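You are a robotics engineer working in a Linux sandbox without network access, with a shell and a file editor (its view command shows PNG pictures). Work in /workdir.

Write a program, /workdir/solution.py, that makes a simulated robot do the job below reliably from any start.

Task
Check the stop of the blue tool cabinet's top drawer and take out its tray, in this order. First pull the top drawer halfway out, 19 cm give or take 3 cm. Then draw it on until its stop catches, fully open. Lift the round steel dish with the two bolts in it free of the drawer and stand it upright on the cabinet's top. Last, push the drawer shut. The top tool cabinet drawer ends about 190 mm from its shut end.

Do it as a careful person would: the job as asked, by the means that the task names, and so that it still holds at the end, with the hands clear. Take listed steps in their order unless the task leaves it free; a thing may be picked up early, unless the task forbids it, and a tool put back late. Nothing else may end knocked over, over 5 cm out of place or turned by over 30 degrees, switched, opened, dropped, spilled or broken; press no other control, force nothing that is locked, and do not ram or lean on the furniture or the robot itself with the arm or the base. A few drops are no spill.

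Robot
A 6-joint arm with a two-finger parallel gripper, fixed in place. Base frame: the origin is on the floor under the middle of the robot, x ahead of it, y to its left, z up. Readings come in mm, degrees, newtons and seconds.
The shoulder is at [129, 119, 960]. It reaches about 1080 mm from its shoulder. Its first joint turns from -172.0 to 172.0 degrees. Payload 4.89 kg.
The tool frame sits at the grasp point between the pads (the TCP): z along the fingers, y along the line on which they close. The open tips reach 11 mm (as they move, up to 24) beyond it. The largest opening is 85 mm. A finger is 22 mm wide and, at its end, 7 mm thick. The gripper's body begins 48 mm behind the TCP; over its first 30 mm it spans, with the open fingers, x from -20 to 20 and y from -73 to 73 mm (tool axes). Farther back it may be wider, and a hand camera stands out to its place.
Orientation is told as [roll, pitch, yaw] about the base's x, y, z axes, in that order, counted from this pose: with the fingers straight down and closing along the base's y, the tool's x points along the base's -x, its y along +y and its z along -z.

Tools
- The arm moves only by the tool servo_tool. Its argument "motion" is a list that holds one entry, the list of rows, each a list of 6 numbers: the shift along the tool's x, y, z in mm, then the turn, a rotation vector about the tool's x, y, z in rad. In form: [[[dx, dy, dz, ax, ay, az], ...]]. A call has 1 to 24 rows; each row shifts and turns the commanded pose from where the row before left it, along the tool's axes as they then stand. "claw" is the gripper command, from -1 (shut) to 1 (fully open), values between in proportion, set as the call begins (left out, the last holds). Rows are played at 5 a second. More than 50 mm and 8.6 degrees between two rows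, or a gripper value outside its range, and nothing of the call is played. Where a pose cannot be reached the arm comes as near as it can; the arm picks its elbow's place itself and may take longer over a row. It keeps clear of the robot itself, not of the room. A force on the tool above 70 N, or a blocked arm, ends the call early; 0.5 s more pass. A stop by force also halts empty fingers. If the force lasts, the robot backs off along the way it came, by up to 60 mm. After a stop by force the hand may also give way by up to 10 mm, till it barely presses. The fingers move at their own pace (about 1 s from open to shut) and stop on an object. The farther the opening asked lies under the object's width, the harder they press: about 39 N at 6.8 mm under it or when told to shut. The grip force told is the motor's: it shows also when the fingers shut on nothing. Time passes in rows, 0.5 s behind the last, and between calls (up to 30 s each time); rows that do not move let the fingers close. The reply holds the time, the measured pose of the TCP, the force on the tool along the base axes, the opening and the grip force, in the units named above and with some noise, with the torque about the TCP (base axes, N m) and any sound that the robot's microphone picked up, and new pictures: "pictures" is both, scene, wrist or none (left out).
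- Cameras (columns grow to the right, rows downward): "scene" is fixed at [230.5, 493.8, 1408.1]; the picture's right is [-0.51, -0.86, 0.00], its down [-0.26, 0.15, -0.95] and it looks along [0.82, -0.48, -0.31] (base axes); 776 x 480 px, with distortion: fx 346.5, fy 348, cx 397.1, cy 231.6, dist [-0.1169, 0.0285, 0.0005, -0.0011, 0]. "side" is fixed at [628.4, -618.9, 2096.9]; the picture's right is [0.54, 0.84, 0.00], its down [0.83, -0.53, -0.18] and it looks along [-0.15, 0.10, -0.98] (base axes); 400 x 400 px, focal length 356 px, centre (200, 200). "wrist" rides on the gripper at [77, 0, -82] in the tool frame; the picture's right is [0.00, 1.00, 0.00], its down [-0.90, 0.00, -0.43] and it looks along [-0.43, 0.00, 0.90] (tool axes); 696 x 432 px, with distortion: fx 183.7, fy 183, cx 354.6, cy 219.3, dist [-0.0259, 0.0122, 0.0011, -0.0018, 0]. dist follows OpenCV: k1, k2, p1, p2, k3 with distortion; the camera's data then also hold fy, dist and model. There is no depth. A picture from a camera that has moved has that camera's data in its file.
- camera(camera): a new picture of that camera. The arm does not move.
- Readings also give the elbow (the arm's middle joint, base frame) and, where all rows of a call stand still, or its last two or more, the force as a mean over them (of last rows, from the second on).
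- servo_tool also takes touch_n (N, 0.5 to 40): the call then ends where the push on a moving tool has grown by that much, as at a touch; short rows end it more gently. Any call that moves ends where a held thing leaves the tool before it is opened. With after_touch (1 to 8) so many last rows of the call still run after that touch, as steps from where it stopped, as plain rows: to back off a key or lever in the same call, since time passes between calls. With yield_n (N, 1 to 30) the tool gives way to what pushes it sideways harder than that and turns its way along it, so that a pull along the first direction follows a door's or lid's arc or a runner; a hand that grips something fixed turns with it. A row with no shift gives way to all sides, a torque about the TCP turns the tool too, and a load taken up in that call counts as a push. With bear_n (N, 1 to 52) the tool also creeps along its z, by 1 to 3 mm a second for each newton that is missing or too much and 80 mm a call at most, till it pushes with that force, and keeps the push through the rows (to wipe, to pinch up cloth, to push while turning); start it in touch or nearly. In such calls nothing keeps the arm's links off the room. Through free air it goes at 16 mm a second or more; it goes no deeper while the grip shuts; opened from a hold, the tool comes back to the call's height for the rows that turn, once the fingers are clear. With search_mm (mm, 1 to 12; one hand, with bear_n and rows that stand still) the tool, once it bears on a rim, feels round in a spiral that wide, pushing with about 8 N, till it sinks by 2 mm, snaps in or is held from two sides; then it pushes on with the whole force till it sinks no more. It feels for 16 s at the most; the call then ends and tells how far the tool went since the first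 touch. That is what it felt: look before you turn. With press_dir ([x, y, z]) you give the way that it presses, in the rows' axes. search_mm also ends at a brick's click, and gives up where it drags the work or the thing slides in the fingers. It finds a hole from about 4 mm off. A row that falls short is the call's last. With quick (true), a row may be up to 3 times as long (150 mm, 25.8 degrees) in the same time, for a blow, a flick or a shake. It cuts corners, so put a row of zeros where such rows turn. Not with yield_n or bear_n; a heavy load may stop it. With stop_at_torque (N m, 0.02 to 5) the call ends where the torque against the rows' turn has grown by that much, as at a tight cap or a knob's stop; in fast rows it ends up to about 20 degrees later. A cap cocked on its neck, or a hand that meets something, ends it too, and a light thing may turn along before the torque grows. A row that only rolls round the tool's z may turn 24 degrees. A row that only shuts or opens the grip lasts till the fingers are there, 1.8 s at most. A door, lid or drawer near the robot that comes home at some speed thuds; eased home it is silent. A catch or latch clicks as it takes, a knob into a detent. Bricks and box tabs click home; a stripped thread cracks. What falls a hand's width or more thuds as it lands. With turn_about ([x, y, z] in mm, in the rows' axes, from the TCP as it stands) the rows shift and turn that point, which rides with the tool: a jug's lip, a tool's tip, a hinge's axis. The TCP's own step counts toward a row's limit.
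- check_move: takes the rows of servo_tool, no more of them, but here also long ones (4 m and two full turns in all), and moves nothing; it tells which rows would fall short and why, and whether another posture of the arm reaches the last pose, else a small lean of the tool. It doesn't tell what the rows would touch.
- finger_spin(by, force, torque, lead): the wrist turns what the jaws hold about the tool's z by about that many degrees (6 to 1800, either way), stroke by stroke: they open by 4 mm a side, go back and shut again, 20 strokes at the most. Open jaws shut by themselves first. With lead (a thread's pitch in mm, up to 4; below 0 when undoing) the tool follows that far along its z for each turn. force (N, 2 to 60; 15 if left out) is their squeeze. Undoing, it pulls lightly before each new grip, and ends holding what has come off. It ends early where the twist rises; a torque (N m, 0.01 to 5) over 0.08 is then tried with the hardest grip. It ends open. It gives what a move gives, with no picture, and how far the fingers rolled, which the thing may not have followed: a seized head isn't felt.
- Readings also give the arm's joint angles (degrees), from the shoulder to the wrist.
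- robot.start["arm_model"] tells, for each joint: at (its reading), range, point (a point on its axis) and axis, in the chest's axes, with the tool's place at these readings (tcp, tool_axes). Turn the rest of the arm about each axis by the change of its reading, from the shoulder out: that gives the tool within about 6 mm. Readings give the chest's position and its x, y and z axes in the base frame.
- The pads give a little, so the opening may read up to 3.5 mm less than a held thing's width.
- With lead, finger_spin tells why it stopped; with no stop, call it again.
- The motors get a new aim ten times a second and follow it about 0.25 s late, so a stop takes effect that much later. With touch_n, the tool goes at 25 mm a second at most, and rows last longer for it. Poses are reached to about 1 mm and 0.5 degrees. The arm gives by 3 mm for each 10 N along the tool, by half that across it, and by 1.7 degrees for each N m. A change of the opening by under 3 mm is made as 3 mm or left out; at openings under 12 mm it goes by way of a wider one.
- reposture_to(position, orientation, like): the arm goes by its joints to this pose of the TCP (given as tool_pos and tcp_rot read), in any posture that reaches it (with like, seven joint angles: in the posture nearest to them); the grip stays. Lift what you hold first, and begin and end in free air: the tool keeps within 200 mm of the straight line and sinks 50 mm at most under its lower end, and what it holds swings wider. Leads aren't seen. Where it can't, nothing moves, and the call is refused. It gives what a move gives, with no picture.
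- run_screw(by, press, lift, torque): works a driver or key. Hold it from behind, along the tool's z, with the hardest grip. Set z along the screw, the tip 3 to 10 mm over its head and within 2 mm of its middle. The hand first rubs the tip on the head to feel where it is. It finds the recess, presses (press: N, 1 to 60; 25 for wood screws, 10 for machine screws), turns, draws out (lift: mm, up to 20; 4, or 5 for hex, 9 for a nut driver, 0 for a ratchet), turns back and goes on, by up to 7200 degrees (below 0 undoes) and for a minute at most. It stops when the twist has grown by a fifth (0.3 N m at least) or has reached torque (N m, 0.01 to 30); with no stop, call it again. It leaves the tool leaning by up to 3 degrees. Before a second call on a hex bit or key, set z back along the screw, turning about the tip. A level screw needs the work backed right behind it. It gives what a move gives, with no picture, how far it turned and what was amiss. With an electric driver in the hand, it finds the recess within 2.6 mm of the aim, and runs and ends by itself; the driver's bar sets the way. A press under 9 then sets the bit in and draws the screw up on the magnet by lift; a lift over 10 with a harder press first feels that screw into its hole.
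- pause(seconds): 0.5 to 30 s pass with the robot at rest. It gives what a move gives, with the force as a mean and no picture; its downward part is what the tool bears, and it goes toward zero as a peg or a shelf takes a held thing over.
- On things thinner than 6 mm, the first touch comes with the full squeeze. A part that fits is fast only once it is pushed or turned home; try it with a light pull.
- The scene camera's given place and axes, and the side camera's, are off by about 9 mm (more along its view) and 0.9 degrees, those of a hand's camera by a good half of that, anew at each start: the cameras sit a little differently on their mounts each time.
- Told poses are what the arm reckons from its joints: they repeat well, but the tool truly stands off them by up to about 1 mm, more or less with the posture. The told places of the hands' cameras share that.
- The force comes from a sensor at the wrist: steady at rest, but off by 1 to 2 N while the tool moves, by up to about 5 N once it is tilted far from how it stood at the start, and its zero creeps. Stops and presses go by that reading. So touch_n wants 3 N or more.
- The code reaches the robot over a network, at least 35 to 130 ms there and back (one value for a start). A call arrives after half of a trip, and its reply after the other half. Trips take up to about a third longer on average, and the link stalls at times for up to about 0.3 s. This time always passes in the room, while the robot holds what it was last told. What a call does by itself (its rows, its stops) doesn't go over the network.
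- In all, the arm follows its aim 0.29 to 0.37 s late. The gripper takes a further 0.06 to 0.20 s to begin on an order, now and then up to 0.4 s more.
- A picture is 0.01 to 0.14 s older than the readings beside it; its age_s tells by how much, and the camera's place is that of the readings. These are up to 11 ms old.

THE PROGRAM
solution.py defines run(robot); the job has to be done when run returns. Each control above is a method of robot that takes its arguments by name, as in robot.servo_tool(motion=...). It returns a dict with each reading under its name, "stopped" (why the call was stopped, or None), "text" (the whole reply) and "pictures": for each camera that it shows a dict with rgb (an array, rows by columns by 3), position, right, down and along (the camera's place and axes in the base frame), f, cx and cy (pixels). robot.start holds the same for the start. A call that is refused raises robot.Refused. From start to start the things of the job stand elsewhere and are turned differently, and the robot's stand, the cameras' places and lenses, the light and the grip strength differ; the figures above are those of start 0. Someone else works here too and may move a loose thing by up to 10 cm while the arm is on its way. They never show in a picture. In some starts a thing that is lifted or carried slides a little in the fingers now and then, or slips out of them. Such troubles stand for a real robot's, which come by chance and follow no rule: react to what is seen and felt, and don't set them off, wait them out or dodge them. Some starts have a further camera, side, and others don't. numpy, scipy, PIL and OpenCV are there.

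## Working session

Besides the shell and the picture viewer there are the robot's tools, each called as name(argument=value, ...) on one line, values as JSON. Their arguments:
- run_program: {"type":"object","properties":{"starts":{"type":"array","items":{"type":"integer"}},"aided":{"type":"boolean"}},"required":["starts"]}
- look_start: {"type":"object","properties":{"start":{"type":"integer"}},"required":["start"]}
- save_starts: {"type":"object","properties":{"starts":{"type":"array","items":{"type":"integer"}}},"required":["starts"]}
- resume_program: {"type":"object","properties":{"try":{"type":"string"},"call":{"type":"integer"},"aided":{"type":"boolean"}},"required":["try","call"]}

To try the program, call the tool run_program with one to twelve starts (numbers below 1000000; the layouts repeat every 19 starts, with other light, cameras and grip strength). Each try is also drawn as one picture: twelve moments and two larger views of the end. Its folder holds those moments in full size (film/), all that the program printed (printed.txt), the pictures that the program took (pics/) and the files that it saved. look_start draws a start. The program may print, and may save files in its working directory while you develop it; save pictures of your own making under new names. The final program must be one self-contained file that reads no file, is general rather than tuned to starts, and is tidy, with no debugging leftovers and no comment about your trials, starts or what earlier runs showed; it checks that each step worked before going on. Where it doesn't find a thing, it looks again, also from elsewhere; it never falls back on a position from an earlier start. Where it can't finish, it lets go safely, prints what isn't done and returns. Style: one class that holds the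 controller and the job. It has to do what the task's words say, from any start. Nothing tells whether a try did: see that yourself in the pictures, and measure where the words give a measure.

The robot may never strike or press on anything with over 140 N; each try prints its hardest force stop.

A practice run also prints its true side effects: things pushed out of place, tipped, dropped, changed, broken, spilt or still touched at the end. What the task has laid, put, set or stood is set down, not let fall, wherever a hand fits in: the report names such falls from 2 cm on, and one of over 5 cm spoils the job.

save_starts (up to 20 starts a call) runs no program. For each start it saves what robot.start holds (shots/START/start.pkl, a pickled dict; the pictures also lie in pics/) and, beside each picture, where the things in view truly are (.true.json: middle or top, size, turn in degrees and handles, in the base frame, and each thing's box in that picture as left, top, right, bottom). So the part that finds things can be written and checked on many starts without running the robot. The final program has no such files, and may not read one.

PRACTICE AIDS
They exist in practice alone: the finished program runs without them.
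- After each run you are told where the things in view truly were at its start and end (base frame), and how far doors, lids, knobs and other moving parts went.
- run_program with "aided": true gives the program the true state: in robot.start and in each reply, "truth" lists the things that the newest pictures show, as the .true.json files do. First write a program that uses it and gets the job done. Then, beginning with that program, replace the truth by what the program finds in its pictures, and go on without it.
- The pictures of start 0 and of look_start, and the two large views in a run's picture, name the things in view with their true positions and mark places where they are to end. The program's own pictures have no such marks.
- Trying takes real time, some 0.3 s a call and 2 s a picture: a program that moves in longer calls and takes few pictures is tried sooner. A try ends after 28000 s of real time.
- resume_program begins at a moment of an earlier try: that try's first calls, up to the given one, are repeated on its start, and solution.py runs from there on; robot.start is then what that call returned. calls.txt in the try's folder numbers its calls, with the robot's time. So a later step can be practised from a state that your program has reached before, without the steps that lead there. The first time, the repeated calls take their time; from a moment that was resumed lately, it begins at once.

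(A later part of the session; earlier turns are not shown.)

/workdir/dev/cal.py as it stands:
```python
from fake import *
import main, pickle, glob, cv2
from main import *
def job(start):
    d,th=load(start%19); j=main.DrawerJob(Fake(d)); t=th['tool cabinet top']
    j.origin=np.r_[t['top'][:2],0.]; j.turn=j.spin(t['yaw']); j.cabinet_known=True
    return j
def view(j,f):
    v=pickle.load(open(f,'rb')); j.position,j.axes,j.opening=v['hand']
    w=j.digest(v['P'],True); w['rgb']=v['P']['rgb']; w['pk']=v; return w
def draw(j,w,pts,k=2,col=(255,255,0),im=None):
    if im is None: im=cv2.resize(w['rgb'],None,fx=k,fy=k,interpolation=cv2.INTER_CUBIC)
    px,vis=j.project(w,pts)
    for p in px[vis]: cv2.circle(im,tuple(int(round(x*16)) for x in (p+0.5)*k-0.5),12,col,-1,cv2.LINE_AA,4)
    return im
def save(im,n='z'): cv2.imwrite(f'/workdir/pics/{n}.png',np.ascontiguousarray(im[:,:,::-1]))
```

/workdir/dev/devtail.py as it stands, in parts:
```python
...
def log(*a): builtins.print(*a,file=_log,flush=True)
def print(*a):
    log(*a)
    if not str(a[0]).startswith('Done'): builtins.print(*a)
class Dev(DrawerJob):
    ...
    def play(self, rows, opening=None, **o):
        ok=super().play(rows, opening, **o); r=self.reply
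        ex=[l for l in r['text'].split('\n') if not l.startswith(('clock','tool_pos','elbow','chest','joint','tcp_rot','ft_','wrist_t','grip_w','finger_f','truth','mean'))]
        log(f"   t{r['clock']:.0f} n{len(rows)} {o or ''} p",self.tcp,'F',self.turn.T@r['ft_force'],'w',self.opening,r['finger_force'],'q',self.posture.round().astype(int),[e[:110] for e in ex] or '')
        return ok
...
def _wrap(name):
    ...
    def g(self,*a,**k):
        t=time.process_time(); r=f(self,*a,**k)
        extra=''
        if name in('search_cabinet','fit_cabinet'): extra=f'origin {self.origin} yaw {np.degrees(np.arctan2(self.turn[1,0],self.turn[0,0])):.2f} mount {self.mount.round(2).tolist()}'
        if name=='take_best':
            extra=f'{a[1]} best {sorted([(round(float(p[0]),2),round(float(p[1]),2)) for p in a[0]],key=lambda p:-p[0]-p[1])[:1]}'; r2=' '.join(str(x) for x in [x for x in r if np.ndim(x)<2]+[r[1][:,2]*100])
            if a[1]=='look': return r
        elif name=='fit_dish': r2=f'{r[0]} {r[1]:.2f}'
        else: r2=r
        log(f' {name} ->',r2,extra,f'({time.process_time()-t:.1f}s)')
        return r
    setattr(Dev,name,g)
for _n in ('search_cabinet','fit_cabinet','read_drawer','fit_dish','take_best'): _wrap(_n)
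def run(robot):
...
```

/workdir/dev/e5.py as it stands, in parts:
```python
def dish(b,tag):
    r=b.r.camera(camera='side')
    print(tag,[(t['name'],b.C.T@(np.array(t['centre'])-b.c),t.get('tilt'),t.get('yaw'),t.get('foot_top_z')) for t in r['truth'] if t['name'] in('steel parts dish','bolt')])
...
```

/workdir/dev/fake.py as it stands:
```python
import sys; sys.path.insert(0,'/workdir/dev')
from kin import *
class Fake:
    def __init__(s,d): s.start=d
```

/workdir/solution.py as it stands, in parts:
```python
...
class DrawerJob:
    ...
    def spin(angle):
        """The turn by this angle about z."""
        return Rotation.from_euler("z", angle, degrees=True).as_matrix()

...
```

run_program(starts=[7], aided=true)

```text
start 7: the program ran to its end; ended at 148 s after 59 calls; force stops 0; side effects: none; picture: runs/010_start7/film.png
truly, at the start (base frame, mm): top tool cabinet drawer middle [850.0, 519.0, 872.0], slid to 0.0 (shut 0.0, open 375.0); tool cabinet top top [850.0, 618.0, 960.0], turned 0.0 degrees
truly, at the end (base frame, mm): top tool cabinet drawer middle [850.0, 519.0, 872.0], slid to -0.0 (shut 0.0, open 375.0); steel parts dish middle [877.0, 508.0, 981.0], turned -180.0 degrees; tool cabinet top top [850.0, 618.0, 960.0], turned 0.0 degrees; bolt middle [760.0, 490.0, 969.0], turned -79.0 degrees; bolt middle [877.0, 486.0, 983.0], turned -180.0 degrees; bolt middle [877.0, 530.0, 983.0], turned -180.0 degrees; bolt middle [720.0, 570.0, 969.0], turned -160.0 degrees; folded cleaning cloth middle [625.0, 690.0, 970.0], turned 180.0 degrees; second tool cabinet drawer middle [850.0, 519.0, 779.0], slid to 0.0 (shut 0.0, open 375.0)
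truly, parts that move: top tool cabinet drawer slides from 0 (shut) to 375 (open) mm: 0 at the start, 0 to 375 on the way, -0 at the end; second tool cabinet drawer slides from 0 (shut) to 375 (open) mm: 0 at the start, 0 to 0 on the way, 0 at the end; third tool cabinet drawer slides from 0 (shut) to 375 (open) mm: 0 at the start, 0 to 0 on the way, 0 at the end; fourth tool cabinet drawer slides from 0 (shut) to 375 (open) mm: 0 at the start, 0 to 0 on the way, 0 at the end
```

```bash
cd /workdir/runs; cut -c1-230 010_start7/log.txt
```

```text
   t2 n6  p [ 598.8  109.7 1385.7] F [ 0.  -0.4 -0.9] w 85.2 0.0 q [-3  0 62 85 90  0] 
  look v01 w 85.2 top to 0.0  
 search_cabinet -> 0.7945334315299988 origin [860. 620.   0.] yaw 0.00 mount [0.0, 0.0, 0.0, 0.0, 0.0, 0.0] (0.4s)
   t7 n18  p [-244.6 -189.  1326.1] F [ 0.1 -0.5 -2. ] w 85.2 0.0 q [  24    9   71  119   81 -101] 
  look v02 w 85.2 top to 0.0  
 search_cabinet -> 0.7311286926269531 origin [850. 630.   0.] yaw 0.00 mount [0.0, 0.0, 0.0, 0.0, 0.0, 0.0] (0.3s)
 fit_cabinet -> 1.0 origin [846.2 626.3   0. ] yaw 0.21 mount [-0.56, 0.28, -0.6, 0.2, 0.24, -0.07] (0.1s)
   t12 n13  p [-114.  -141.5 1202.6] F [ 0.5 -0.5 -2.2] w 85.2 0.0 q [ 25  31  53 114  85 -10] 
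  look v03 w 85.2 top to 0.0  
   t16 n13  p [-164.2 -130.5 1323.6] F [ 0.7  0.6 -2. ] w 85.2 0.1 q [27 30 36 96 84 80] 
  look v04 w 85.2 top to 0.0  
 fit_cabinet -> 0.9740853658536586 origin [848.  618.3   0. ] yaw 0.21 mount [-1.12, -5.02, -6.58, 0.23, 0.57, -0.1] (0.3s)
Done: find the cabinet.
   t20 n12  p [ -80.1 -269.2 1171.8] F [ 0.2 -0.  -1. ] w 85.2 0.0 q [ 15  30  55 104  86 -11] 
  look v05 w 85.2 top to 0.0  
 read_drawer -> -1.0  (0.0s)
   t26 n18  p [-218.8 -308.   916.7] F [6.2 0.5 1.2] w 58.4 0.1 q [  0  62  49  22  45 -90] 
 take_best -> [-220. -308.  916.] 190.0 [-70.7  70.7   0. ] the drawer's pull best [(0.94, -0.18)] (0.0s)
   t29 n10 {'touch_n': 8} p [-221.3 -262.2  915.6] F [6.  0.1 1.9] w 58.4 0.0 q [  4  64  45  19  42 -90] 
   t32 n7 {'yield_n': 3} p [-221.2 -262.3  916.1] F [5.9 0.2 4.9] w 23.6 22.1 q [  4  64  45  19  42 -90] 
   t37 n20 {'yield_n': 5} p [-221.9 -450.3  916. ] F [3.3 5.9 5.2] w 23.6 21.6 q [-11  60  53  23  56 -90] 
   t40 n5  p [-221.9 -450.3  916. ] F [6.4 1.1 1.2] w 58.4 0.1 q [-11  60  53  23  56 -90] 
   t42 n5  p [-221.2 -497.7  915. ] F [6.  0.4 1.1] w 58.4 0.0 q [-14  61  53  23  59 -90] 
   t47 n17  p [ -44.3 -427.8 1184.6] F [ 0.2  0.7 -0.2] w 85.2 0.1 q [  4  34  43  86  88 -10] 
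  look v06 w 85.2 top to 187.7   steel   [   1.4 -161.3  873. ] 0
 read_drawer -> 186.0  (0.0s)
Done: pull the drawer halfway out.
   t51 n6  p [  -0.5 -422.1  996.4] F [-0.7  0.7  0.4] w 78.4 0.1 q [ 4 47 45 92 90  4] 
 take_best -> [   0. -423.  996.] [   0.    0. -100.] the drawer's front best [(1.0, 0.0)] (0.0s)
   t54 n15 {'touch_n': 8} p [  -0.3 -424.4  925.6] F [0.  0.5 0.6] w 78.4 0.1 q [  4  48  52 100  90   4] 
   t57 n7 {'yield_n': 3} p [  -0.2 -424.9  926. ] F [ 0.2 -1.3  0.5] w 54.0 21.5 q [  4  48  53 101  90   4] 
   t61 n17 {'yield_n': 5} p [  -1.3 -591.   925.9] F [-1.6  4.5  0. ] w 54.0 21.6 q [ -8  44  60 105  90  -8] 
   t64 n13 {'touch_n': 16} p [  -1.5 -612.3  925.9] F [-1.1  1.5 -0.2] w 54.0 21.6 q [ -9  44  61 105  90  -9] ['stopped in row 12: the force on the tool changed by as much as was asked; the commanded pose now lies on the r']
   t66 n4  p [  -1.2 -612.6  926.3] F [-0.3  0.2  0.8] w 78.0 0.1 q [ -9  44  60 105  90  -9] 
   t68 n8  p [  -1.4 -612.7  996.4] F [-0.7  0.1 -0.2] w 78.0 0.2 q [-9 42 53 96 90 -9] 
   t71 n6  p [ -45.1 -604.2 1183.7] F [-0.2  0.5 -0.4] w 84.8 0.0 q [-10  29  50  90  88 -11] 
  look v07 w 84.8 top to 375.0   steel   [   0.7 -348.3  873. ] 0
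 read_drawer -> 373.0  (0.0s)
Done: draw the drawer to its stop.
   t74 n6  p [ -43.4 -428.3 1108.7] F [-0.4 -0.1 -0.7] w 84.8 0.0 q [  4  32  56  98  88 -10] 
  look v08 w 84.8 top to 375.0   steel   [   0.7 -348.3  873. ] 0
 fit_dish -> [ -35.  -156.5 1002.     0.     0. ] 0.00  (0.0s)
 fit_dish -> [  -1.6 -347.5  894.4    0.1   -0.2] 1.00  (0.0s)
   t77 n8  p [-125.7 -163.4 1219.5] F [ 1.  -0.2 -1.5] w 84.8 0.2 q [ 23  27  57 113  84 -10] 
  look v09 w 84.8 top to 375.0   steel   [   0.7 -348.3  873. ] 0
   t82 n9  p [ -94.6 -346.6  958.3] F [-0.4  0.2 -0.7] w 26.4 0.1 q [ 12  30  86 134  94 -79] 
 take_best -> [ -94.6 -347.5  959. ] 180 [-71.4   0.   -1.9] [  30. -110. 1002.] [ 30.9  -0.  -95.1] the dish best [(1.0, 0.31)] (0.0s)
  look v10 w 26.4 top to 375.0   steel   [   0.7 -348.3  873. ] 0
 fit_dish -> [ 161.  -164.5 1002.     0.     0. ] 0.00  (0.0s)
 fit_dish -> [  -0.8 -348.1  894.4    0.1   -0.3] 1.00  (0.0s)
   t84 n3  p [ -80.8 -348.1  921.2] F [ 0.1  0.2 -0.5] w 26.4 0.0 q [ 12  34  85 136  93 -79] 
   t86 n10 {'touch_n': 5} p [ -73.1 -347.9  892.5] F [-0.6  0.2 -0.1] w 26.4 0.0 q [ 12  37  85 140  94 -79] 
   t89 n7  p [ -72.8 -348.1  893.3] F [ 1.9 -0.2  1.1] w 5.2 20.5 q [ 12  37  85 140  94 -79] 
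   t90 n2  p [ -73.  -348.1  907.3] F [-0.4 -0.2 -4.7] w 5.2 20.7 q [ 12  36  84 137  93 -79] 
  look v11 w 5.2 top to 375.0   steel   [  -1.3 -348.3  884. ] 3
 fit_dish -> [  -1.8 -347.5  904.9   -0.2    2.4] 1.00  (0.0s)
   t92 n1  p [ -73.  -348.2  907.1] F [-0.8 -0.5 -4.6] w 5.2 21.0 q [ 12  36  84 138  94 -79] 
  look v12 w 5.2 top to 375.0   steel   [  -1.3 -348.3  884. ] 2
 fit_dish -> [  -1.5 -347.4  905.1   -0.1    2. ] 1.00  (0.0s)
   t95 n11  p [ -73.  -348.1 1038. ] F [ 0.1  0.1 -4.6] w 5.2 20.9 q [ 12  29  75 122  94 -79] 
  look v13 w 5.2 top to 375.0   steel   [  -1.3 -348.3 1015. ] 2
 fit_dish -> [  -3.4 -347.6 1037.3   -0.2    2.7] 0.90  (0.0s)
   t100 n21  p [ -43.2 -110.4 1035.9] F [-0.4 -0.3 -4.5] w 5.2 20.5 q [ 28  54  33 102  98 -64] 
  look v14 w 5.2 top to 375.0   steel   [  28.6 -110.4 1013. ] 2
 fit_dish -> [  28.9 -109.7 1033.1    0.1    1.9] 1.00  (0.0s)
   t105 n28 {'touch_n': 4} p [ -42.6 -110.7 1004.6] F [-1.  -0.1 -2.8] w 5.2 20.5 q [ 28  53  38 108  98 -64] ['stopped in row 19: the force on the tool changed by as much as was asked; the commanded pose now lies on the r']
  look v15 w 5.2 top to 375.0   steel   [  29.6 -110.4  982. ] 2
 fit_dish -> [  27.8 -110.  1003.6   -0.     1.5] 1.00  (0.0s)
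   t108 n4  p [ -42.5 -110.7 1004.1] F [-0.1 -0.2 -0.7] w 26.0 0.0 q [ 28  53  38 108  98 -64] 
   t110 n8  p [ -63.  -110.1 1070.4] F [ 0.   0.2 -1. ] w 26.0 0.0 q [ 29  50  33 100  99 -63] 
   t113 n9  p [ -80.2 -178.5 1227.1] F [-0.2  0.1 -1.1] w 85.2 0.0 q [ 21  32  48 110  84  -9] 
  look v16 w 85.2 top to 375.0   steel   [  28.6 -110.4  981. ] 0
 fit_dish -> [  25.8 -109.8 1002.2    0.1   -0.2] 0.99  (0.0s)
 fit_dish -> [-107. -290.  894.    0.    0.] 0.00  (0.0s)
Done: stand the dish on the top.
   t118 n16  p [   0.7 -684.1  992.3] F [ 0.9 -0.7 -0.6] w 0.0 17.1 q [ -23   48   46   81   62 -116] 
 take_best -> [   0.  -683.5  990.3] [   0.  -285.5  930.3] [  0.   50.  -86.6] the drawer's pull best [(1.0, 0.1)] (0.0s)
   t121 n13 {'touch_n': 8} p [  -0.  -683.6  929.3] F [ 0.9 -0.4 -1.1] w 0.0 16.8 q [ -23   49   53   89   63 -116] 
   t138 n48 {'touch_n': 30} p [   0.2 -309.1  929.4] F [ 0.9 -4.6 -0.5] w 0.0 12.2 q [  4  49  56 107  60 -86] 
   t142 n17 {'touch_n': 12} p [  -0.7 -285.6  928.6] F [ 0.8 -1.4 -0.8] w 0.0 11.8 q [  6  50  54 107  61 -84] ['heard: click', 'stopped in row 16: the force on the tool changed by as much as was asked; the commanded pose now lies
   t143 n3  p [  -0.9 -310.2  928.7] F [ 1.4 -0.2 -1.3] w 0.0 16.6 q [  4  49  56 108  60 -86] 
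   t144 n4  p [  -0.6 -310.4  988.4] F [ 0.6 -0.5 -0.4] w 0.0 16.5 q [  4  47  51 100  60 -86] 
   t148 n10  p [ -79.6 -268.8 1173.5] F [-0.2 -0.1 -1.5] w 85.2 0.0 q [ 15  30  55 104  86 -10] 
  look v17 w 85.2 top to -0.0   steel   [  28.6 -110.4  981. ] 0
 read_drawer -> -1.0  (0.0s)
Done: push the drawer shut.
```

run_program(starts=[0,1,3,4,5,6,13,16,9,10], aided=true)

```text
start 0: the program ran to its end; ended at 148 s after 61 calls; force stops 0; side effects: none; picture: runs/011_start0/film.png
truly, at the start (base frame, mm): top tool cabinet drawer middle [685.0, -615.0, 872.0], slid to 0.0 (shut 0.0, open 375.0); tool cabinet top top [755.0, -685.0, 960.0], turned -135.0 degrees
truly, at the end (base frame, mm): top tool cabinet drawer middle [685.0, -615.0, 872.0], slid to -0.0 (shut 0.0, open 375.0); steel parts dish middle [660.0, -619.0, 981.0], turned 42.0 degrees; tool cabinet top top [755.0, -685.0, 960.0], turned -135.0 degrees; bolt middle [646.0, -603.0, 983.0], turned 42.0 degrees; bolt middle [675.0, -636.0, 983.0], turned 42.0 degrees; bolt middle [728.0, -530.0, 969.0], turned 146.0 degrees; bolt middle [813.0, -559.0, 969.0], turned 65.0 degrees; second tool cabinet drawer middle [685.0, -615.0, 779.0], slid to 0.0 (shut 0.0, open 375.0); folded cleaning cloth middle [965.0, -576.0, 970.0], turned 45.0 degrees
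truly, parts that move: top tool cabinet drawer slides from 0 (shut) to 375 (open) mm: 0 at the start, 0 to 375 on the way, -0 at the end; second tool cabinet drawer slides from 0 (shut) to 375 (open) mm: 0 at the start, 0 to 0 on the way, 0 at the end; third tool cabinet drawer slides from 0 (shut) to 375 (open) mm: 0 at the start, 0 to 0 on the way, 0 at the end; fourth tool cabinet drawer slides from 0 (shut) to 375 (open) mm: 0 at the start, 0 to 0 on the way, 0 at the end

start 1: the program ran to its end; ended at 142 s after 60 calls; force stops 0; side effects: none; picture: runs/011_start1/film.png
truly, at the start (base frame, mm): top tool cabinet drawer middle [163.0, 897.0, 872.0], slid to 0.0 (shut 0.0, open 375.0); tool cabinet top top [93.0, 967.0, 960.0], turned 45.0 degrees
truly, at the end (base frame, mm): top tool cabinet drawer middle [163.0, 897.0, 872.0], slid to -0.0 (shut 0.0, open 375.0); steel parts dish middle [188.0, 902.0, 981.0], turned -137.0 degrees; tool cabinet top top [93.0, 967.0, 960.0], turned 45.0 degrees; bolt middle [203.0, 886.0, 983.0], turned -137.0 degrees; bolt middle [120.0, 813.0, 969.0], turned -34.0 degrees; bolt middle [173.0, 918.0, 983.0], turned -138.0 degrees; bolt middle [35.0, 841.0, 969.0], turned -115.0 degrees; folded cleaning cloth middle [-117.0, 859.0, 970.0], turned -135.0 degrees; second tool cabinet drawer middle [163.0, 897.0, 779.0], slid to 0.0 (shut 0.0, open 375.0)
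truly, parts that move: top tool cabinet drawer slides from 0 (shut) to 375 (open) mm: 0 at the start, 0 to 375 on the way, -0 at the end; second tool cabinet drawer slides from 0 (shut) to 375 (open) mm: 0 at the start, 0 to 0 on the way, 0 at the end; third tool cabinet drawer slides from 0 (shut) to 375 (open) mm: 0 at the start, 0 to 0 on the way, 0 at the end; fourth tool cabinet drawer slides from 0 (shut) to 375 (open) mm: 0 at the start, 0 to 0 on the way, 0 at the end

start 3: the program ran to its end; ended at 140 s after 59 calls; force stops 0; side effects: none; picture: runs/011_start3/film.png
truly, at the start (base frame, mm): top tool cabinet drawer middle [128.0, 933.0, 872.0], slid to 0.0 (shut 0.0, open 375.0); tool cabinet top top [58.0, 1003.0, 960.0], turned 45.0 degrees; bolt middle [85.0, 849.0, 969.0], turned -34.0 degrees; bolt middle [0.0, 877.0, 969.0], turned -115.0 degrees
truly, at the end (base frame, mm): top tool cabinet drawer middle [128.0, 933.0, 872.0], slid to -0.0 (shut 0.0, open 375.0); steel parts dish middle [149.0, 937.0, 981.0], turned -135.0 degrees; tool cabinet top top [58.0, 1003.0, 960.0], turned 45.0 degrees; bolt middle [85.0, 849.0, 969.0], turned -34.0 degrees; bolt middle [165.0, 922.0, 983.0], turned -135.0 degrees; bolt middle [134.0, 953.0, 983.0], turned -135.0 degrees; bolt middle [0.0, 877.0, 969.0], turned -115.0 degrees; folded cleaning cloth middle [-152.0, 894.0, 970.0], turned -135.0 degrees; second tool cabinet drawer middle [128.0, 933.0, 779.0], slid to 0.0 (shut 0.0, open 375.0)
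truly, parts that move: top tool cabinet drawer slides from 0 (shut) to 375 (open) mm: 0 at the start, 0 to 375 on the way, -0 at the end; second tool cabinet drawer slides from 0 (shut) to 375 (open) mm: 0 at the start, 0 to 0 on the way, 0 at the end; third tool cabinet drawer slides from 0 (shut) to 375 (open) mm: 0 at the start, 0 to 0 on the way, 0 at the end; fourth tool cabinet drawer slides from 0 (shut) to 375 (open) mm: 0 at the start, 0 to 0 on the way, 0 at the end

start 4: the program ran to its end; ended at 145 s after 60 calls; force stops 0; side effects: none; picture: runs/011_start4/film.png
truly, at the start (base frame, mm): top tool cabinet drawer middle [1004.0, -199.0, 872.0], slid to 0.0 (shut 0.0, open 375.0); tool cabinet top top [1073.0, -129.0, 960.0], turned -45.0 degrees
truly, at the end (base frame, mm): top tool cabinet drawer middle [1004.0, -199.0, 872.0], slid to -0.0 (shut 0.0, open 375.0); steel parts dish middle [1018.0, -228.0, 981.0], turned 137.0 degrees; tool cabinet top top [1073.0, -129.0, 960.0], turned -45.0 degrees; bolt middle [919.0, -156.0, 969.0], turned -124.0 degrees; bolt middle [1003.0, -244.0, 983.0], turned 137.0 degrees; bolt middle [1033.0, -212.0, 983.0], turned 137.0 degrees; bolt middle [948.0, -71.0, 969.0], turned 155.0 degrees; folded cleaning cloth middle [965.0, 81.0, 970.0], turned 135.0 degrees; second tool cabinet drawer middle [1004.0, -199.0, 779.0], slid to 0.0 (shut 0.0, open 375.0)
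truly, parts that move: top tool cabinet drawer slides from 0 (shut) to 375 (open) mm: 0 at the start, 0 to 375 on the way, -0 at the end; second tool cabinet drawer slides from 0 (shut) to 375 (open) mm: 0 at the start, 0 to 0 on the way, 0 at the end; third tool cabinet drawer slides from 0 (shut) to 375 (open) mm: 0 at the start, 0 to 0 on the way, 0 at the end; fourth tool cabinet drawer slides from 0 (shut) to 375 (open) mm: 0 at the start, 0 to 0 on the way, 0 at the end

start 5: the program ran to its end; ended at 40 s after 16 calls; force stops 0; side effects: dish was dragged, not carried; picture: runs/011_start5/film.png
truly, at the start (base frame, mm): top tool cabinet drawer middle [615.0, -685.0, 872.0], slid to 0.0 (shut 0.0, open 375.0); tool cabinet top top [684.0, -755.0, 960.0], turned -135.0 degrees
truly, at the end (base frame, mm): top tool cabinet drawer middle [517.0, -588.0, 872.0], slid to 138.3 (shut 0.0, open 375.0); tool cabinet top top [684.0, -755.0, 960.0], turned -135.0 degrees; spanner middle [432.0, -800.0, 855.0], turned 135.0 degrees; second tool cabinet drawer middle [615.0, -685.0, 779.0], slid to 0.0 (shut 0.0, open 375.0)
truly, parts that move: top tool cabinet drawer slides from 0 (shut) to 375 (open) mm: 0 at the start, 0 to 138.3 on the way, 138.3 at the end; second tool cabinet drawer slides from 0 (shut) to 375 (open) mm: 0 at the start, 0 to 0 on the way, 0 at the end; third tool cabinet drawer slides from 0 (shut) to 375 (open) mm: 0 at the start, 0 to 0 on the way, 0 at the end; fourth tool cabinet drawer slides from 0 (shut) to 375 (open) mm: 0 at the start, 0 to 0 on the way, 0 at the end
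Not done: pull the drawer halfway out, draw the drawer to its stop, stand the dish on the top, push the drawer shut (the arm finds no way to look).

start 6: the program ran to its end; ended at 149 s after 61 calls; force stops 0; side effects: none; picture: runs/011_start6/film.png
truly, at the start (base frame, mm): top tool cabinet drawer middle [250.0, -919.0, 872.0], slid to 0.0 (shut 0.0, open 375.0); tool cabinet top top [250.0, -1018.0, 960.0], turned 180.0 degrees
truly, at the end (base frame, mm): top tool cabinet drawer middle [250.0, -919.0, 872.0], slid to -0.0 (shut 0.0, open 375.0); steel parts dish middle [227.0, -904.0, 981.0], turned -4.0 degrees; tool cabinet top top [250.0, -1018.0, 960.0], turned 180.0 degrees; bolt middle [228.0, -882.0, 983.0], turned -4.0 degrees; bolt middle [225.0, -926.0, 983.0], turned -4.0 degrees; bolt middle [340.0, -890.0, 969.0], turned 101.0 degrees; bolt middle [380.0, -970.0, 969.0], turned 20.0 degrees; second tool cabinet drawer middle [250.0, -919.0, 779.0], slid to 0.0 (shut 0.0, open 375.0)
truly, parts that move: top tool cabinet drawer slides from 0 (shut) to 375 (open) mm: 0 at the start, 0 to 375 on the way, -0 at the end; second tool cabinet drawer slides from 0 (shut) to 375 (open) mm: 0 at the start, 0 to 0 on the way, 0 at the end; third tool cabinet drawer slides from 0 (shut) to 375 (open) mm: 0 at the start, 0 to 0 on the way, 0 at the end; fourth tool cabinet drawer slides from 0 (shut) to 375 (open) mm: 0 at the start, 0 to 0 on the way, 0 at the end

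start 13: the program ran to its end; ended at 145 s after 62 calls; force stops 0; side effects: none; picture: runs/011_start13/film.png
truly, at the start (base frame, mm): top tool cabinet drawer middle [600.0, -569.0, 872.0], slid to 0.0 (shut 0.0, open 375.0); tool cabinet top top [600.0, -668.0, 960.0], turned 180.0 degrees; bolt middle [690.0, -540.0, 969.0], turned 101.0 degrees
truly, at the end (base frame, mm): top tool cabinet drawer middle [600.0, -569.0, 872.0], slid to -0.0 (shut 0.0, open 375.0); steel parts dish middle [578.0, -560.0, 981.0], turned -1.0 degrees; tool cabinet top top [600.0, -668.0, 960.0], turned 180.0 degrees; bolt middle [579.0, -538.0, 983.0], turned -1.0 degrees; bolt middle [578.0, -582.0, 983.0], turned -1.0 degrees; bolt middle [690.0, -540.0, 969.0], turned 101.0 degrees; bolt middle [730.0, -620.0, 969.0], turned 20.0 degrees; second tool cabinet drawer middle [600.0, -569.0, 779.0], slid to 0.0 (shut 0.0, open 375.0); folded cleaning cloth middle [825.0, -740.0, 970.0], turned 0.0 degrees
truly, parts that move: top tool cabinet drawer slides from 0 (shut) to 375 (open) mm: 0 at the start, 0 to 375 on the way, -0 at the end; second tool cabinet drawer slides from 0 (shut) to 375 (open) mm: 0 at the start, 0 to 0 on the way, 0 at the end; third tool cabinet drawer slides from 0 (shut) to 375 (open) mm: 0 at the start, 0 to 0 on the way, 0 at the end; fourth tool cabinet drawer slides from 0 (shut) to 375 (open) mm: 0 at the start, 0 to 0 on the way, 0 at the end

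start 16: the program ran to its end; ended at 145 s after 60 calls; force stops 0; side effects: none; picture: runs/011_start16/film.png
truly, at the start (base frame, mm): top tool cabinet drawer middle [800.0, 619.0, 872.0], slid to 0.0 (shut 0.0, open 375.0); tool cabinet top top [800.0, 718.0, 960.0], turned 0.0 degrees
truly, at the end (base frame, mm): top tool cabinet drawer middle [800.0, 619.0, 872.0], slid to -0.0 (shut 0.0, open 375.0); steel parts dish middle [819.0, 610.0, 981.0], turned -178.0 degrees; tool cabinet top top [800.0, 718.0, 960.0], turned 0.0 degrees; bolt middle [710.0, 590.0, 969.0], turned -79.0 degrees; bolt middle [820.0, 588.0, 983.0], turned -178.0 degrees; bolt middle [819.0, 632.0, 983.0], turned -178.0 degrees; bolt middle [670.0, 670.0, 969.0], turned -160.0 degrees; folded cleaning cloth middle [575.0, 790.0, 970.0], turned 180.0 degrees; second tool cabinet drawer middle [800.0, 619.0, 779.0], slid to 0.0 (shut 0.0, open 375.0)
truly, parts that move: top tool cabinet drawer slides from 0 (shut) to 375 (open) mm: 0 at the start, 0 to 375 on the way, -0 at the end; second tool cabinet drawer slides from 0 (shut) to 375 (open) mm: 0 at the start, 0 to 0 on the way, 0 at the end; third tool cabinet drawer slides from 0 (shut) to 375 (open) mm: 0 at the start, 0 to 0 on the way, 0 at the end; fourth tool cabinet drawer slides from 0 (shut) to 375 (open) mm: 0 at the start, 0 to 0 on the way, 0 at the end

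start 9: the program ran to its end; ended at 149 s after 59 calls; force stops 0; side effects: none; picture: runs/011_start9/film.png
truly, at the start (base frame, mm): top tool cabinet drawer middle [850.0, 519.0, 872.0], slid to 0.0 (shut 0.0, open 375.0); tool cabinet top top [850.0, 618.0, 960.0], turned 0.0 degrees
truly, at the end (base frame, mm): top tool cabinet drawer middle [850.0, 519.0, 872.0], slid to -0.0 (shut 0.0, open 375.0); steel parts dish middle [922.0, 506.0, 981.0], turned 179.0 degrees; tool cabinet top top [850.0, 618.0, 960.0], turned 0.0 degrees; bolt middle [760.0, 490.0, 969.0], turned -79.0 degrees; bolt middle [921.0, 484.0, 983.0], turned 179.0 degrees; bolt middle [922.0, 528.0, 983.0], turned 179.0 degrees; bolt middle [720.0, 570.0, 969.0], turned -160.0 degrees; folded cleaning cloth middle [625.0, 690.0, 970.0], turned 180.0 degrees; second tool cabinet drawer middle [850.0, 519.0, 779.0], slid to 0.0 (shut 0.0, open 375.0)
truly, parts that move: top tool cabinet drawer slides from 0 (shut) to 375 (open) mm: 0 at the start, 0 to 375 on the way, -0 at the end; second tool cabinet drawer slides from 0 (shut) to 375 (open) mm: 0 at the start, 0 to 0 on the way, 0 at the end; third tool cabinet drawer slides from 0 (shut) to 375 (open) mm: 0 at the start, 0 to 0 on the way, 0 at the end; fourth tool cabinet drawer slides from 0 (shut) to 375 (open) mm: 0 at the start, 0 to 0 on the way, 0 at the end

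start 10: the program ran to its end; ended at 145 s after 59 calls; force stops 0; side effects: none; picture: runs/011_start10/film.png
truly, at the start (base frame, mm): top tool cabinet drawer middle [163.0, 968.0, 872.0], slid to 0.0 (shut 0.0, open 375.0); tool cabinet top top [93.0, 1038.0, 960.0], turned 45.0 degrees
truly, at the end (base frame, mm): top tool cabinet drawer middle [163.0, 968.0, 872.0], slid to -0.0 (shut 0.0, open 375.0); steel parts dish middle [195.0, 978.0, 981.0], turned -138.0 degrees; tool cabinet top top [93.0, 1038.0, 960.0], turned 45.0 degrees; bolt middle [120.0, 884.0, 969.0], turned -34.0 degrees; bolt middle [209.0, 962.0, 983.0], turned -138.0 degrees; bolt middle [180.0, 994.0, 983.0], turned -138.0 degrees; bolt middle [35.0, 912.0, 969.0], turned -115.0 degrees; folded cleaning cloth middle [-117.0, 930.0, 970.0], turned -135.0 degrees; second tool cabinet drawer middle [163.0, 968.0, 779.0], slid to 0.0 (shut 0.0, open 375.0)
truly, parts that move: top tool cabinet drawer slides from 0 (shut) to 375 (open) mm: 0 at the start, 0 to 375 on the way, -0 at the end; second tool cabinet drawer slides from 0 (shut) to 375 (open) mm: 0 at the start, 0 to 0 on the way, 0 at the end; third tool cabinet drawer slides from 0 (shut) to 375 (open) mm: 0 at the start, 0 to 0 on the way, 0 at the end; fourth tool cabinet drawer slides from 0 (shut) to 375 (open) mm: 0 at the start, 0 to 0 on the way, 0 at the end
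```

```bash
cd /workdir/runs; tail -n 16 011_start5/log.txt | cut -c1-300; echo; for s in 0 1 3 4 6 13 16 9 10; do echo == $s; grep -h "take_best" 011_start$s/log.txt | sed 's/.*\] the/the/' | tr '\n' ';' | sed 's/ ([0-9.]*s)//g; s/the drawer.s //g'; echo; grep -h "look.*steel" 011_start$s/log.txt | sed 's/.*w \([0-9.]*\).*steel */\1 /' | uniq | tr '\n' ';' | tr -s ' '; echo; grep -h "reach\|left the\|thud" 011_start$s/log.txt | cut -c1-250; done
```

```text
  look v03 w 85.1 top to 0.0  
   t15 n13  p [ -17.4 -209.2 1323.3] F [ 0.2 -0.5  0. ] w 85.1 0.0 q [-62  26  43  98  84  80] 
  look v04 w 85.1 top to 0.0  
 fit_cabinet -> 0.998019801980198 origin [ 683.5 -753.9    0. ] yaw -134.98 mount [2.12, -5.6, -5.35, -0.54, -0.12, -0.1] (0.1s)
Done: find the cabinet.
   t19 n14  p [  -0.7 -230.3 1187.8] F [0.1 0.4 0.7] w 85.1 0.0 q [-62  40  28  68  90 -11] 
  look v05 w 85.1 top to 0.0  
 read_drawer -> -1.0  (0.0s)
   t26 n23  p [ 221.7 -308.2  916.5] F [ 1.6 -2.1 -1.4] w 58.4 0.0 q [-96  59  99 248  39  90] 
 take_best -> [ 220. -308.  916.] 140 [  0. 100.   0.] the drawer's pull best [(0.49, -0.36)] (0.0s)
   t29 n10 {'touch_n': 8} p [ 219.4 -263.3  915.3] F [ 1.5 -2.9 -1.5] w 58.4 0.0 q [-92  61  93 243  43  90] 
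   t32 n7 {'yield_n': 3} p [ 219.6 -263.1  916.5] F [ 1.1 -2.5  1.5] w 23.7 22.6 q [-92  61  92 244  43  91] 
   t36 n15 {'yield_n': 5} p [ 219.5 -401.3  916.3] F [ 1.9  1.2 -1.8] w 23.7 22.7 q [-106   56  112  259   30   91] 
   t39 n5  p [ 219.5 -401.4  916.3] F [ 1.8 -1.8 -1.5] w 58.4 0.1 q [-106   56  111  259   30   91] 
   t40 n5  p [ 219.6 -447.5  916.1] F [ 1.7 -2.  -1.8] w 58.4 0.1 q [-111   56  117  264   24   92] 
Not done: pull the drawer halfway out, draw the drawer to its stop, stand the dish on the top, push the drawer shut (the arm finds no way to look).

== 0
pull best [(0.22, -0.14)];front best [(1.0, 0.0)];the dish best [(1.0, 0.34)];pull best [(1.0, -0.1)];
85.0 [ 1.5 -144.4 873. ] 0;84.6 [ 2.5 -329.6 873. ] 0;26.5 [ 2.5 -329.6 873. ] 0;4.7 [ 1.8 -334.6 884. ] 3;4.7 [ 1.8 -337.4 884. ] 2;4.7 [ 1.8 -337.4 1015. ] 2;4.7 [ 22.5 -113.1 1014. ] 2;4.3 [ 21.8 -112.4 982. ] 1;85.0 [ 21.8 -112.4 981. ] 0;
== 1
pull best [(0.94, -0.13)];front best [(1.0, 0.0)];the dish best [(1.0, 0.19)];pull best [(1.0, 0.1)];
85.3 [ -0.2 -239.7 873. ] 0;84.8 [ 0.3 -427.7 873. ] 0;26.5 [ 0.3 -427.7 873. ] 0;2.7 [ -1.1 -429.2 886. ] 2;2.7 [ -0.4 -429.9 1017. ] 2;2.7 [ 19.2 -110.9 1017. ] 2;2.7 [ 19.9 -111.6 981. ] 0;85.3 [ 19.9 -111.6 981. ] 0;
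== 3
pull best [(0.94, -0.07)];front best [(1.0, 0.0)];the dish best [(1.0, 0.25)];pull best [(1.0, 0.1)];
85.3 [ -40.7 -195. 873. ] 0;84.8 [ -41.3 -383.8 873. ] 0;25.5 [ -41.3 -383.8 873. ] 0;5.2 [ -42.8 -383.8 884. ] 3;5.2 [ -42. -383.1 884. ] 3;5.2 [ -43.5 -383.1 1016. ] 2;5.2 [ 19.4 -109.4 1016. ] 2;5.2 [ 19.4 -109.4 982. ] 1;85.3 [ 18.7 -110.1 981. ] 0;
== 4
pull best [(0.94, -0.18)];front best [(1.0, 0.0)];the dish best [(1.0, 0.2)];pull best [(1.0, 0.1)];
85.1 [ 0.5 -232.6 873. ] 0;85.1 [ 0.6 -420.7 873. ] 0;26.5 [ 0.6 -420.7 873. ] 0;2.9 [ -1.5 -418.6 885. ] 3;2.9 [ -0.1 -418.6 885. ] 2;2.9 [ -0.1 -418.6 1016. ] 2;2.9 [ 30.8 -108.8 1017. ] 2;2.9 [ 31.6 -109.5 981. ] 0;85.1 [ 31.6 -109.5 981. ] 0;84.8 [ 31.6 -109.5 981. ] 0;
== 6
pull best [(0.94, -0.11)];front best [(1.0, 0.0)];the dish best [(1.0, 0.36)];pull best [(1.0, 0.05)];
84.9 [ -1.5 -131. 873. ] 0;85.2 [ -1. -318. 873.] 0;26.4 [ -1. -318. 873.] 0;2.8 [ 2. -321. 884.] 3;2.8 [ 1. -337. 885.] 3;2.8 [ 2. -338. 1015.] 3;2.8 [ 21.4 -112.9 1017. ] 2;2.8 [ 21.4 -112.9 982. ] 1;84.9 [ 21.4 -112.9 981. ] 0;
== 13
pull best [(1.0, -0.11)];front best [(1.0, 0.0)];the dish best [(1.0, 0.21)];pull best [(1.0, 0.1)];
85.1 [ -0.3 -228.1 873. ] 0;84.7 [ -1.5 -415.1 873. ] 0;26.2 [ -1.5 -415.1 873. ] 0;5.3 [ -0.5 -414.1 884. ] 3;5.3 [ -0.5 -414.1 1015. ] 3;5.3 [ 22.5 -109.2 1015. ] 3;5.3 [ 22.5 -109.2 982. ] 1;84.7 [ 22.5 -109.2 981. ] 0;85.1 [ 22.5 -109.2 981. ] 0;
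== 16
pull best [(0.94, -0.07)];front best [(1.0, 0.0)];the dish best [(1.0, 0.13)];pull best [(1.0, 0.1)];
85.3 [ -1.5 -280.2 873. ] 0;85.3 [ -1.5 -468.2 873. ] 0;26.5 [ -1.5 -468.2 873. ] 0;2.7 [ -3.5 -465.2 885. ] 2;2.7 [ -3.5 -466.2 885. ] 2;2.7 [ -3.5 -465.2 1016. ] 2;2.7 [ 17.5 -107.2 1016. ] 2;2.7 [ 17.5 -107.2 981. ] 0;85.3 [ 17.5 -107.2 981. ] 0;84.8 [ 17.5 -107.2 981. ] 0;
== 9
pull best [(0.94, -0.18)];front best [(1.0, 0.0)];the dish best [(1.0, 0.26)];pull best [(1.0, 0.1)];
85.1 [ 97.1 -197.9 873. ] 0;85.1 [ 96.9 -383.9 873. ] 0;25.5 [ 96.9 -383.9 873. ] 0;4.8 [ 97.9 -385.9 885. ] 3;4.8 [ 97.9 -385.9 884. ] 3;4.8 [ 97.9 -385.9 1015. ] 3;4.8 [ 71.2 -111.9 1018. ] 3;4.8 [ 72.2 -111.9 981. ] 1;85.1 [ 72.2 -111.9 981. ] 0;84.9 [ 72.2 -111.9 981. ] 0;
== 10
pull best [(0.94, -0.07)];front best [(1.0, 0.0)];the dish best [(1.0, 0.25)];pull best [(1.0, 0.1)];
85.2 [ -31.5 -194.5 873. ] 0;85.2 [ -31.9 -382.6 873. ] 0;26.4 [ -31.9 -382.6 873. ] 0;4.8 [ -31.2 -386.2 884. ] 3;4.8 [ -31.9 -386.9 1015. ] 3;4.8 [ 29.4 -114. 1016. ] 3;4.5 [ 30.1 -113.3 982. ] 2;84.9 [ 30.1 -113.3 981. ] 0;85.2 [ 30.1 -113.3 981. ] 0;
```

```bash
cd /workdir/dev; cp main.py main_v2.py; cat > main.py <<'E'
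"""Check the stop of the tool cabinet's top drawer, stand its parts dish on the top, shut the drawer.

Units are mm, degrees and newtons. Unless said otherwise, places are in the cabinet's frame: origin
on the floor under the middle of its top, x to the right as seen from the front, y into it, z up.
"""
import itertools

import cv2
import numpy as np
from scipy.optimize import least_squares
from scipy.sparse.csgraph import dijkstra
from scipy.spatial.transform import Rotation

X, Y, Z = np.eye(3)

# The cabinet, with its top drawer shut.
HALF_WIDTH, HALF_DEPTH, RIM_WIDTH = 340.0, 229.5, 8.7
MAT_Z, RIM_Z = 960.0, 968.0
FACE_Y, LIP_Y, PANEL_BACK_Y = -230.0, -264.0, -210.0
PULL_TOP_Z, PULL_MID_Z, PULL_HEIGHT = 928.0, 916.0, 24.0
FLOOR_Z, INNER_HALF_WIDTH = 852.0, 292.0
HALFWAY, FULL_TRAVEL = 190.0, 375.0

# The dish, how far under its rim the TCP holds its wall, and how high it is carried over the mat.
DISH_RADIUS, WALL_RADIUS, DISH_HEIGHT, DISH_FLARE = 75.0, 72.0, 42.0, 18.0
GRIP_DEPTH, CARRY_HEIGHT = 2.0, 34.0

# The hand, and balls (base frame x, y, z, radius) round the robot's own camera mast.
MAX_OPENING, TIP_REACH = 85.0, 24.0
FINGERS_DOWN = np.diag([-1.0, 1.0, -1.0])
PALM = [(0, 0, -190, 45), (0, 0, -145, 45), (0, 0, -100, 45), (77, 0, -82, 28),
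        (0, 42, -62, 26), (0, -42, -62, 26)]
FINGERS = [(0, 46, 4, 14), (0, 0, 4, 14), (0, -46, 4, 14), (0, 52, -28, 18), (0, -52, -28, 18)]
MAST = [(-78, -160, z, 42) for z in range(950, 1500, 60)] + [(x, -160, 1545, 70) for x in (-70, -15)]


class DrawerJob:
    def __init__(self, robot):
        self.robot = robot
        self.origin, self.turn = np.zeros(3), np.eye(3)  # the cabinet's frame in the base frame
        self.cabinet_known = False
        self.mount = np.zeros(6)  # how the hand camera sits off its told place: shift, turn
        self.travel = 0.0  # how far the drawer is out
        self.dish = None  # the middle of the standing dish's rim
        self.hang = None  # the middle of the held dish's rim and its upward axis, in the tool's frame
        self.read_arm(robot.start)
        self.note(robot.start)

    # ---------------------------------------------------------------- geometry

    @staticmethod
    def unit(vector):
        vector = np.asarray(vector, float)
        return vector / np.linalg.norm(vector, axis=-1, keepdims=True)

    @staticmethod
    def heading(angle):
        """Level unit vectors at these angles from x."""
        angle = np.radians(angle)[..., None]
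        return np.cos(angle) * X + np.sin(angle) * Y

    @staticmethod
    def rotation(vector):
        """The matrix of a turn about this vector by its length."""
        return Rotation.from_rotvec(vector, degrees=True).as_matrix()

    def tool_axes(self, pointing, closing):
        z = self.unit(pointing)
        y = self.unit(closing - z * (closing @ z))
        return np.column_stack([np.cross(y, z), y, z])

    def to_base(self, points):
        return np.asarray(points, float) @ self.turn.T + self.origin

    def to_cabinet(self, points):
        return (points - self.origin) @ self.turn

    @property
    def tcp(self):
        return self.to_cabinet(self.position)

    @property
    def tool(self):
        return self.turn.T @ self.axes

    # ---------------------------------------------------------------- the arm's model

    def read_arm(self, start):
        model = start["arm_model"]
        moving = [i for i, (low, high) in enumerate(model["range"]) if high > low]
        point, axis = np.array(model["point"])[moving], np.array(model["axis"])[moving]
        self.moving, self.limits = moving, np.array(model["range"])[moving]
        self.shoulder = point[0] + start["chest position"]
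        self.upper_arm = np.linalg.norm(np.cross(point[2] - point[1], axis[1]))
        self.forearm = np.linalg.norm(np.cross(point[3] - point[2], axis[1]))
        self.side_step = (point[4] - point[0]) @ axis[1]
        self.wrist_link = abs((point[5] - point[4]) @ axis[4])
        self.hand_length = abs((model["tcp"] - point[4]) @ axis[5])

    def chain(self, postures):
        """The joints' places, the TCP and the tool's axes in the base frame, for n postures."""
        postures = np.atleast_2d(postures)
        _, lean, bend, pitch, swing, roll = np.radians(postures).T[..., None]
        out = self.heading(postures[:, 0])
        side = np.cross(Z, out)
        elbow = self.shoulder + self.upper_arm * (np.sin(lean) * out + np.cos(lean) * Z)
        wrist = elbow + self.forearm * (np.sin(lean + bend) * out + np.cos(lean + bend) * Z)
        link = np.cos(pitch - lean - bend) * out + np.sin(pitch - lean - bend) * Z
        z = np.cos(swing) * side + np.sin(swing) * np.cross(side, link)
        y = np.cos(roll) * np.cross(link, z) + np.sin(roll) * link
        step = self.side_step * side
        centre = wrist + step + self.wrist_link * link
        joints = [self.shoulder + step, elbow + step, elbow, wrist, wrist + step, centre]
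        return joints, centre + self.hand_length * z, np.stack([np.cross(y, z), y, z], axis=-1)

    def solve(self, points, axes):
        """The elbow-up postures that put the tool at these poses; NaN where there is none."""
        points = self.to_base(np.atleast_2d(points))
        axes = np.broadcast_to(self.turn @ axes, (len(points), 3, 3))
        y, z = axes[..., 1], axes[..., 2]
        centre = points - self.hand_length * z - self.shoulder
        with np.errstate(invalid="ignore", divide="ignore"):
            bearing = np.arctan2(centre[:, 1], centre[:, 0])
            bearing -= np.arcsin(self.side_step / np.hypot(centre[:, 0], centre[:, 1]))
            out = self.heading(np.degrees(bearing))
            side = np.cross(Z, out)
            link = self.unit(np.cross(z, side))
            wrist = centre - self.wrist_link * link
            far, high = np.sum(wrist * out, 1), wrist[:, 2]
            a, b = self.upper_arm, self.forearm
            bend = np.arccos((far ** 2 + high ** 2 - a ** 2 - b ** 2) / (2 * a * b))
            lean = np.arctan2(far, high) - np.arctan2(b * np.sin(bend), a + b * np.cos(bend))
            pitch = np.arctan2(link[:, 2], np.sum(link * out, 1)) + lean + bend
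            swing = np.arccos(np.sum(z * side, 1))
            roll = np.arctan2(np.sum(y * link, 1), np.sum(y * np.cross(link, z), 1))
            middle = self.limits.mean(1)
            angles = np.degrees(np.column_stack([bearing, lean, bend, pitch, swing, roll]))
            return (angles - middle + 180) % 360 - 180 + middle

    def joint_room(self, postures):
        """Degrees left to the nearest joint limit, or to a nearly straight elbow or wrist."""
        room = np.minimum(postures - self.limits[:, 0], self.limits[:, 1] - postures).min(1)
        straight = np.minimum(postures[:, 2] - 8, 78 - abs(postures[:, 4] - 90))
        return np.nan_to_num(np.minimum(room, straight), nan=-90)

    def obstacles(self, travel):
        """Boxes (low corner, high corner) round the cabinet, the wall, the drawer and the dish."""
        half, under = INNER_HALF_WIDTH, FLOOR_Z - 17
        boxes = [((-HALF_WIDTH, FACE_Y, 0), (HALF_WIDTH + 70, HALF_DEPTH, MAT_Z + 20)),
                 ((-3000, HALF_DEPTH, 0), (3000, 3000, 3000)),
                 ((-half, LIP_Y, 0), (half, FACE_Y, PULL_TOP_Z)),
                 ((-half - 18, LIP_Y - travel, under), (half + 18, PANEL_BACK_Y - travel, PULL_TOP_Z)),
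                 ((-half, FACE_Y - travel, under), (half, FACE_Y, FLOOR_Z + DISH_HEIGHT)),
                 ((-half - 6, FACE_Y - travel, under), (-half, FACE_Y, PULL_TOP_Z)),
                 ((half, FACE_Y - travel, under), (half + 6, FACE_Y, PULL_TOP_Z))]
        if self.dish is not None:
            reach = DISH_RADIUS * (X + Y)
            boxes.append((self.dish - reach - DISH_HEIGHT * Z, self.dish + reach))
        return np.array(boxes, float)

    def clearance(self, postures, travel, fingers):
        """The least gap of the arm and hand, taken as balls, to the furniture and to the robot."""
        def link(index, count, radius):
            centres = np.linspace(joints[index], joints[index + 1], count, axis=1)
            return np.dstack([centres, np.full(centres.shape[:2], radius)])

        def gap(balls, others):
            balls, others = balls[:, :, None], others[:, None]
            apart = np.linalg.norm(balls[..., :3] - others[..., :3], axis=-1)
            return np.min(apart - balls[..., 3] - others[..., 3], axis=(1, 2))

        joints, tcp, axes = self.chain(postures)
        upper, fore, wrist = link(0, 7, 62), link(2, 7, 50), link(4, 2, 50)
        hand = np.tile(np.array(PALM + FINGERS if fingers else PALM, float), (len(tcp), 1, 1))
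        hand[..., :3] = tcp[:, None] + hand[..., :3] @ axes.transpose(0, 2, 1)
        end, arm = np.hstack([wrist, hand]), np.hstack([upper, fore, wrist, hand])
        base = [[*self.shoulder - drop * Z, radius] for drop, radius in ((0, 80), (100, 100), (260, 210))]
        gaps = [gap(end, upper), gap(end, np.array([base])), gap(hand[:, 2:], fore), gap(arm, np.array([MAST]))]
        if self.cabinet_known:
            boxes, centres = self.obstacles(travel), self.to_cabinet(arm[:, :, None, :3])
            outside = np.linalg.norm(centres - np.clip(centres, boxes[:, 0], boxes[:, 1]), axis=-1)
            gaps.append(np.min(outside - arm[..., 3:], axis=(1, 2)))
        return np.nan_to_num(np.min(gaps, axis=0), nan=-90)

    def ease(self, points, axes, travel=None, fingers=False):
        """How well the arm takes these poses: 1 with room to spare, 0 or less not at all."""
        postures = self.solve(points, axes)
        gap = self.clearance(postures, self.travel if travel is None else travel, fingers)
        return np.minimum(np.minimum(self.joint_room(postures) / 22, gap / 18), 1)

    def route(self, goal):
        """The shortest chain of postures, among scattered ones, that leads clear to the goal; or None."""
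        def free(postures, slack):
            return ((self.joint_room(postures) >= room + slack / 4)
                    & (self.clearance(postures, self.travel, True) >= gap + slack))

        ends = np.array([self.posture, goal])
        room = min(3, self.joint_room(ends).min() - 0.5)
        gap = min(30, self.clearance(ends, self.travel, True).min() - 3)
        dice = np.random.default_rng(0)
        upright = [ends[:, 0].mean(), 0, 75, 75, 90, ends[:, 5].mean()]
        vias = dice.dirichlet([0.4] * 3, 400) @ [*ends, upright] + dice.normal(0, 9, (400, 6))
        nodes = np.vstack([ends, vias[free(vias, 16)]])
        lengths = np.linalg.norm((nodes[:, None] - nodes) * [1, 1, 0.8, 0.5, 0.5, 0.3], axis=-1) + 10
        for _ in range(400):
            distance, toward = dijkstra(lengths, indices=1, return_predecessors=True)
            if np.isinf(distance[0]):
                break
            stops = [0]
            while stops[-1] != 1:
                stops.append(toward[stops[-1]])
            blocked = [(a, b) for a, b in zip(stops, stops[1:])
                       if not free(np.linspace(nodes[a], nodes[b], 50), 0).all()]
            if not blocked:
                return nodes[stops]
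            for a, b in blocked:
                lengths[a, b] = lengths[b, a] = np.inf
        return None

    # ---------------------------------------------------------------- moving

    def note(self, reply):
        self.position = np.array(reply["tool_pos"])
        self.axes = Rotation.from_euler("xyz", reply["tcp_rot"], degrees=True).as_matrix() @ FINGERS_DOWN
        self.posture = np.array(reply["joint angles"])[self.moving]
        self.opening = reply["grip_width"]
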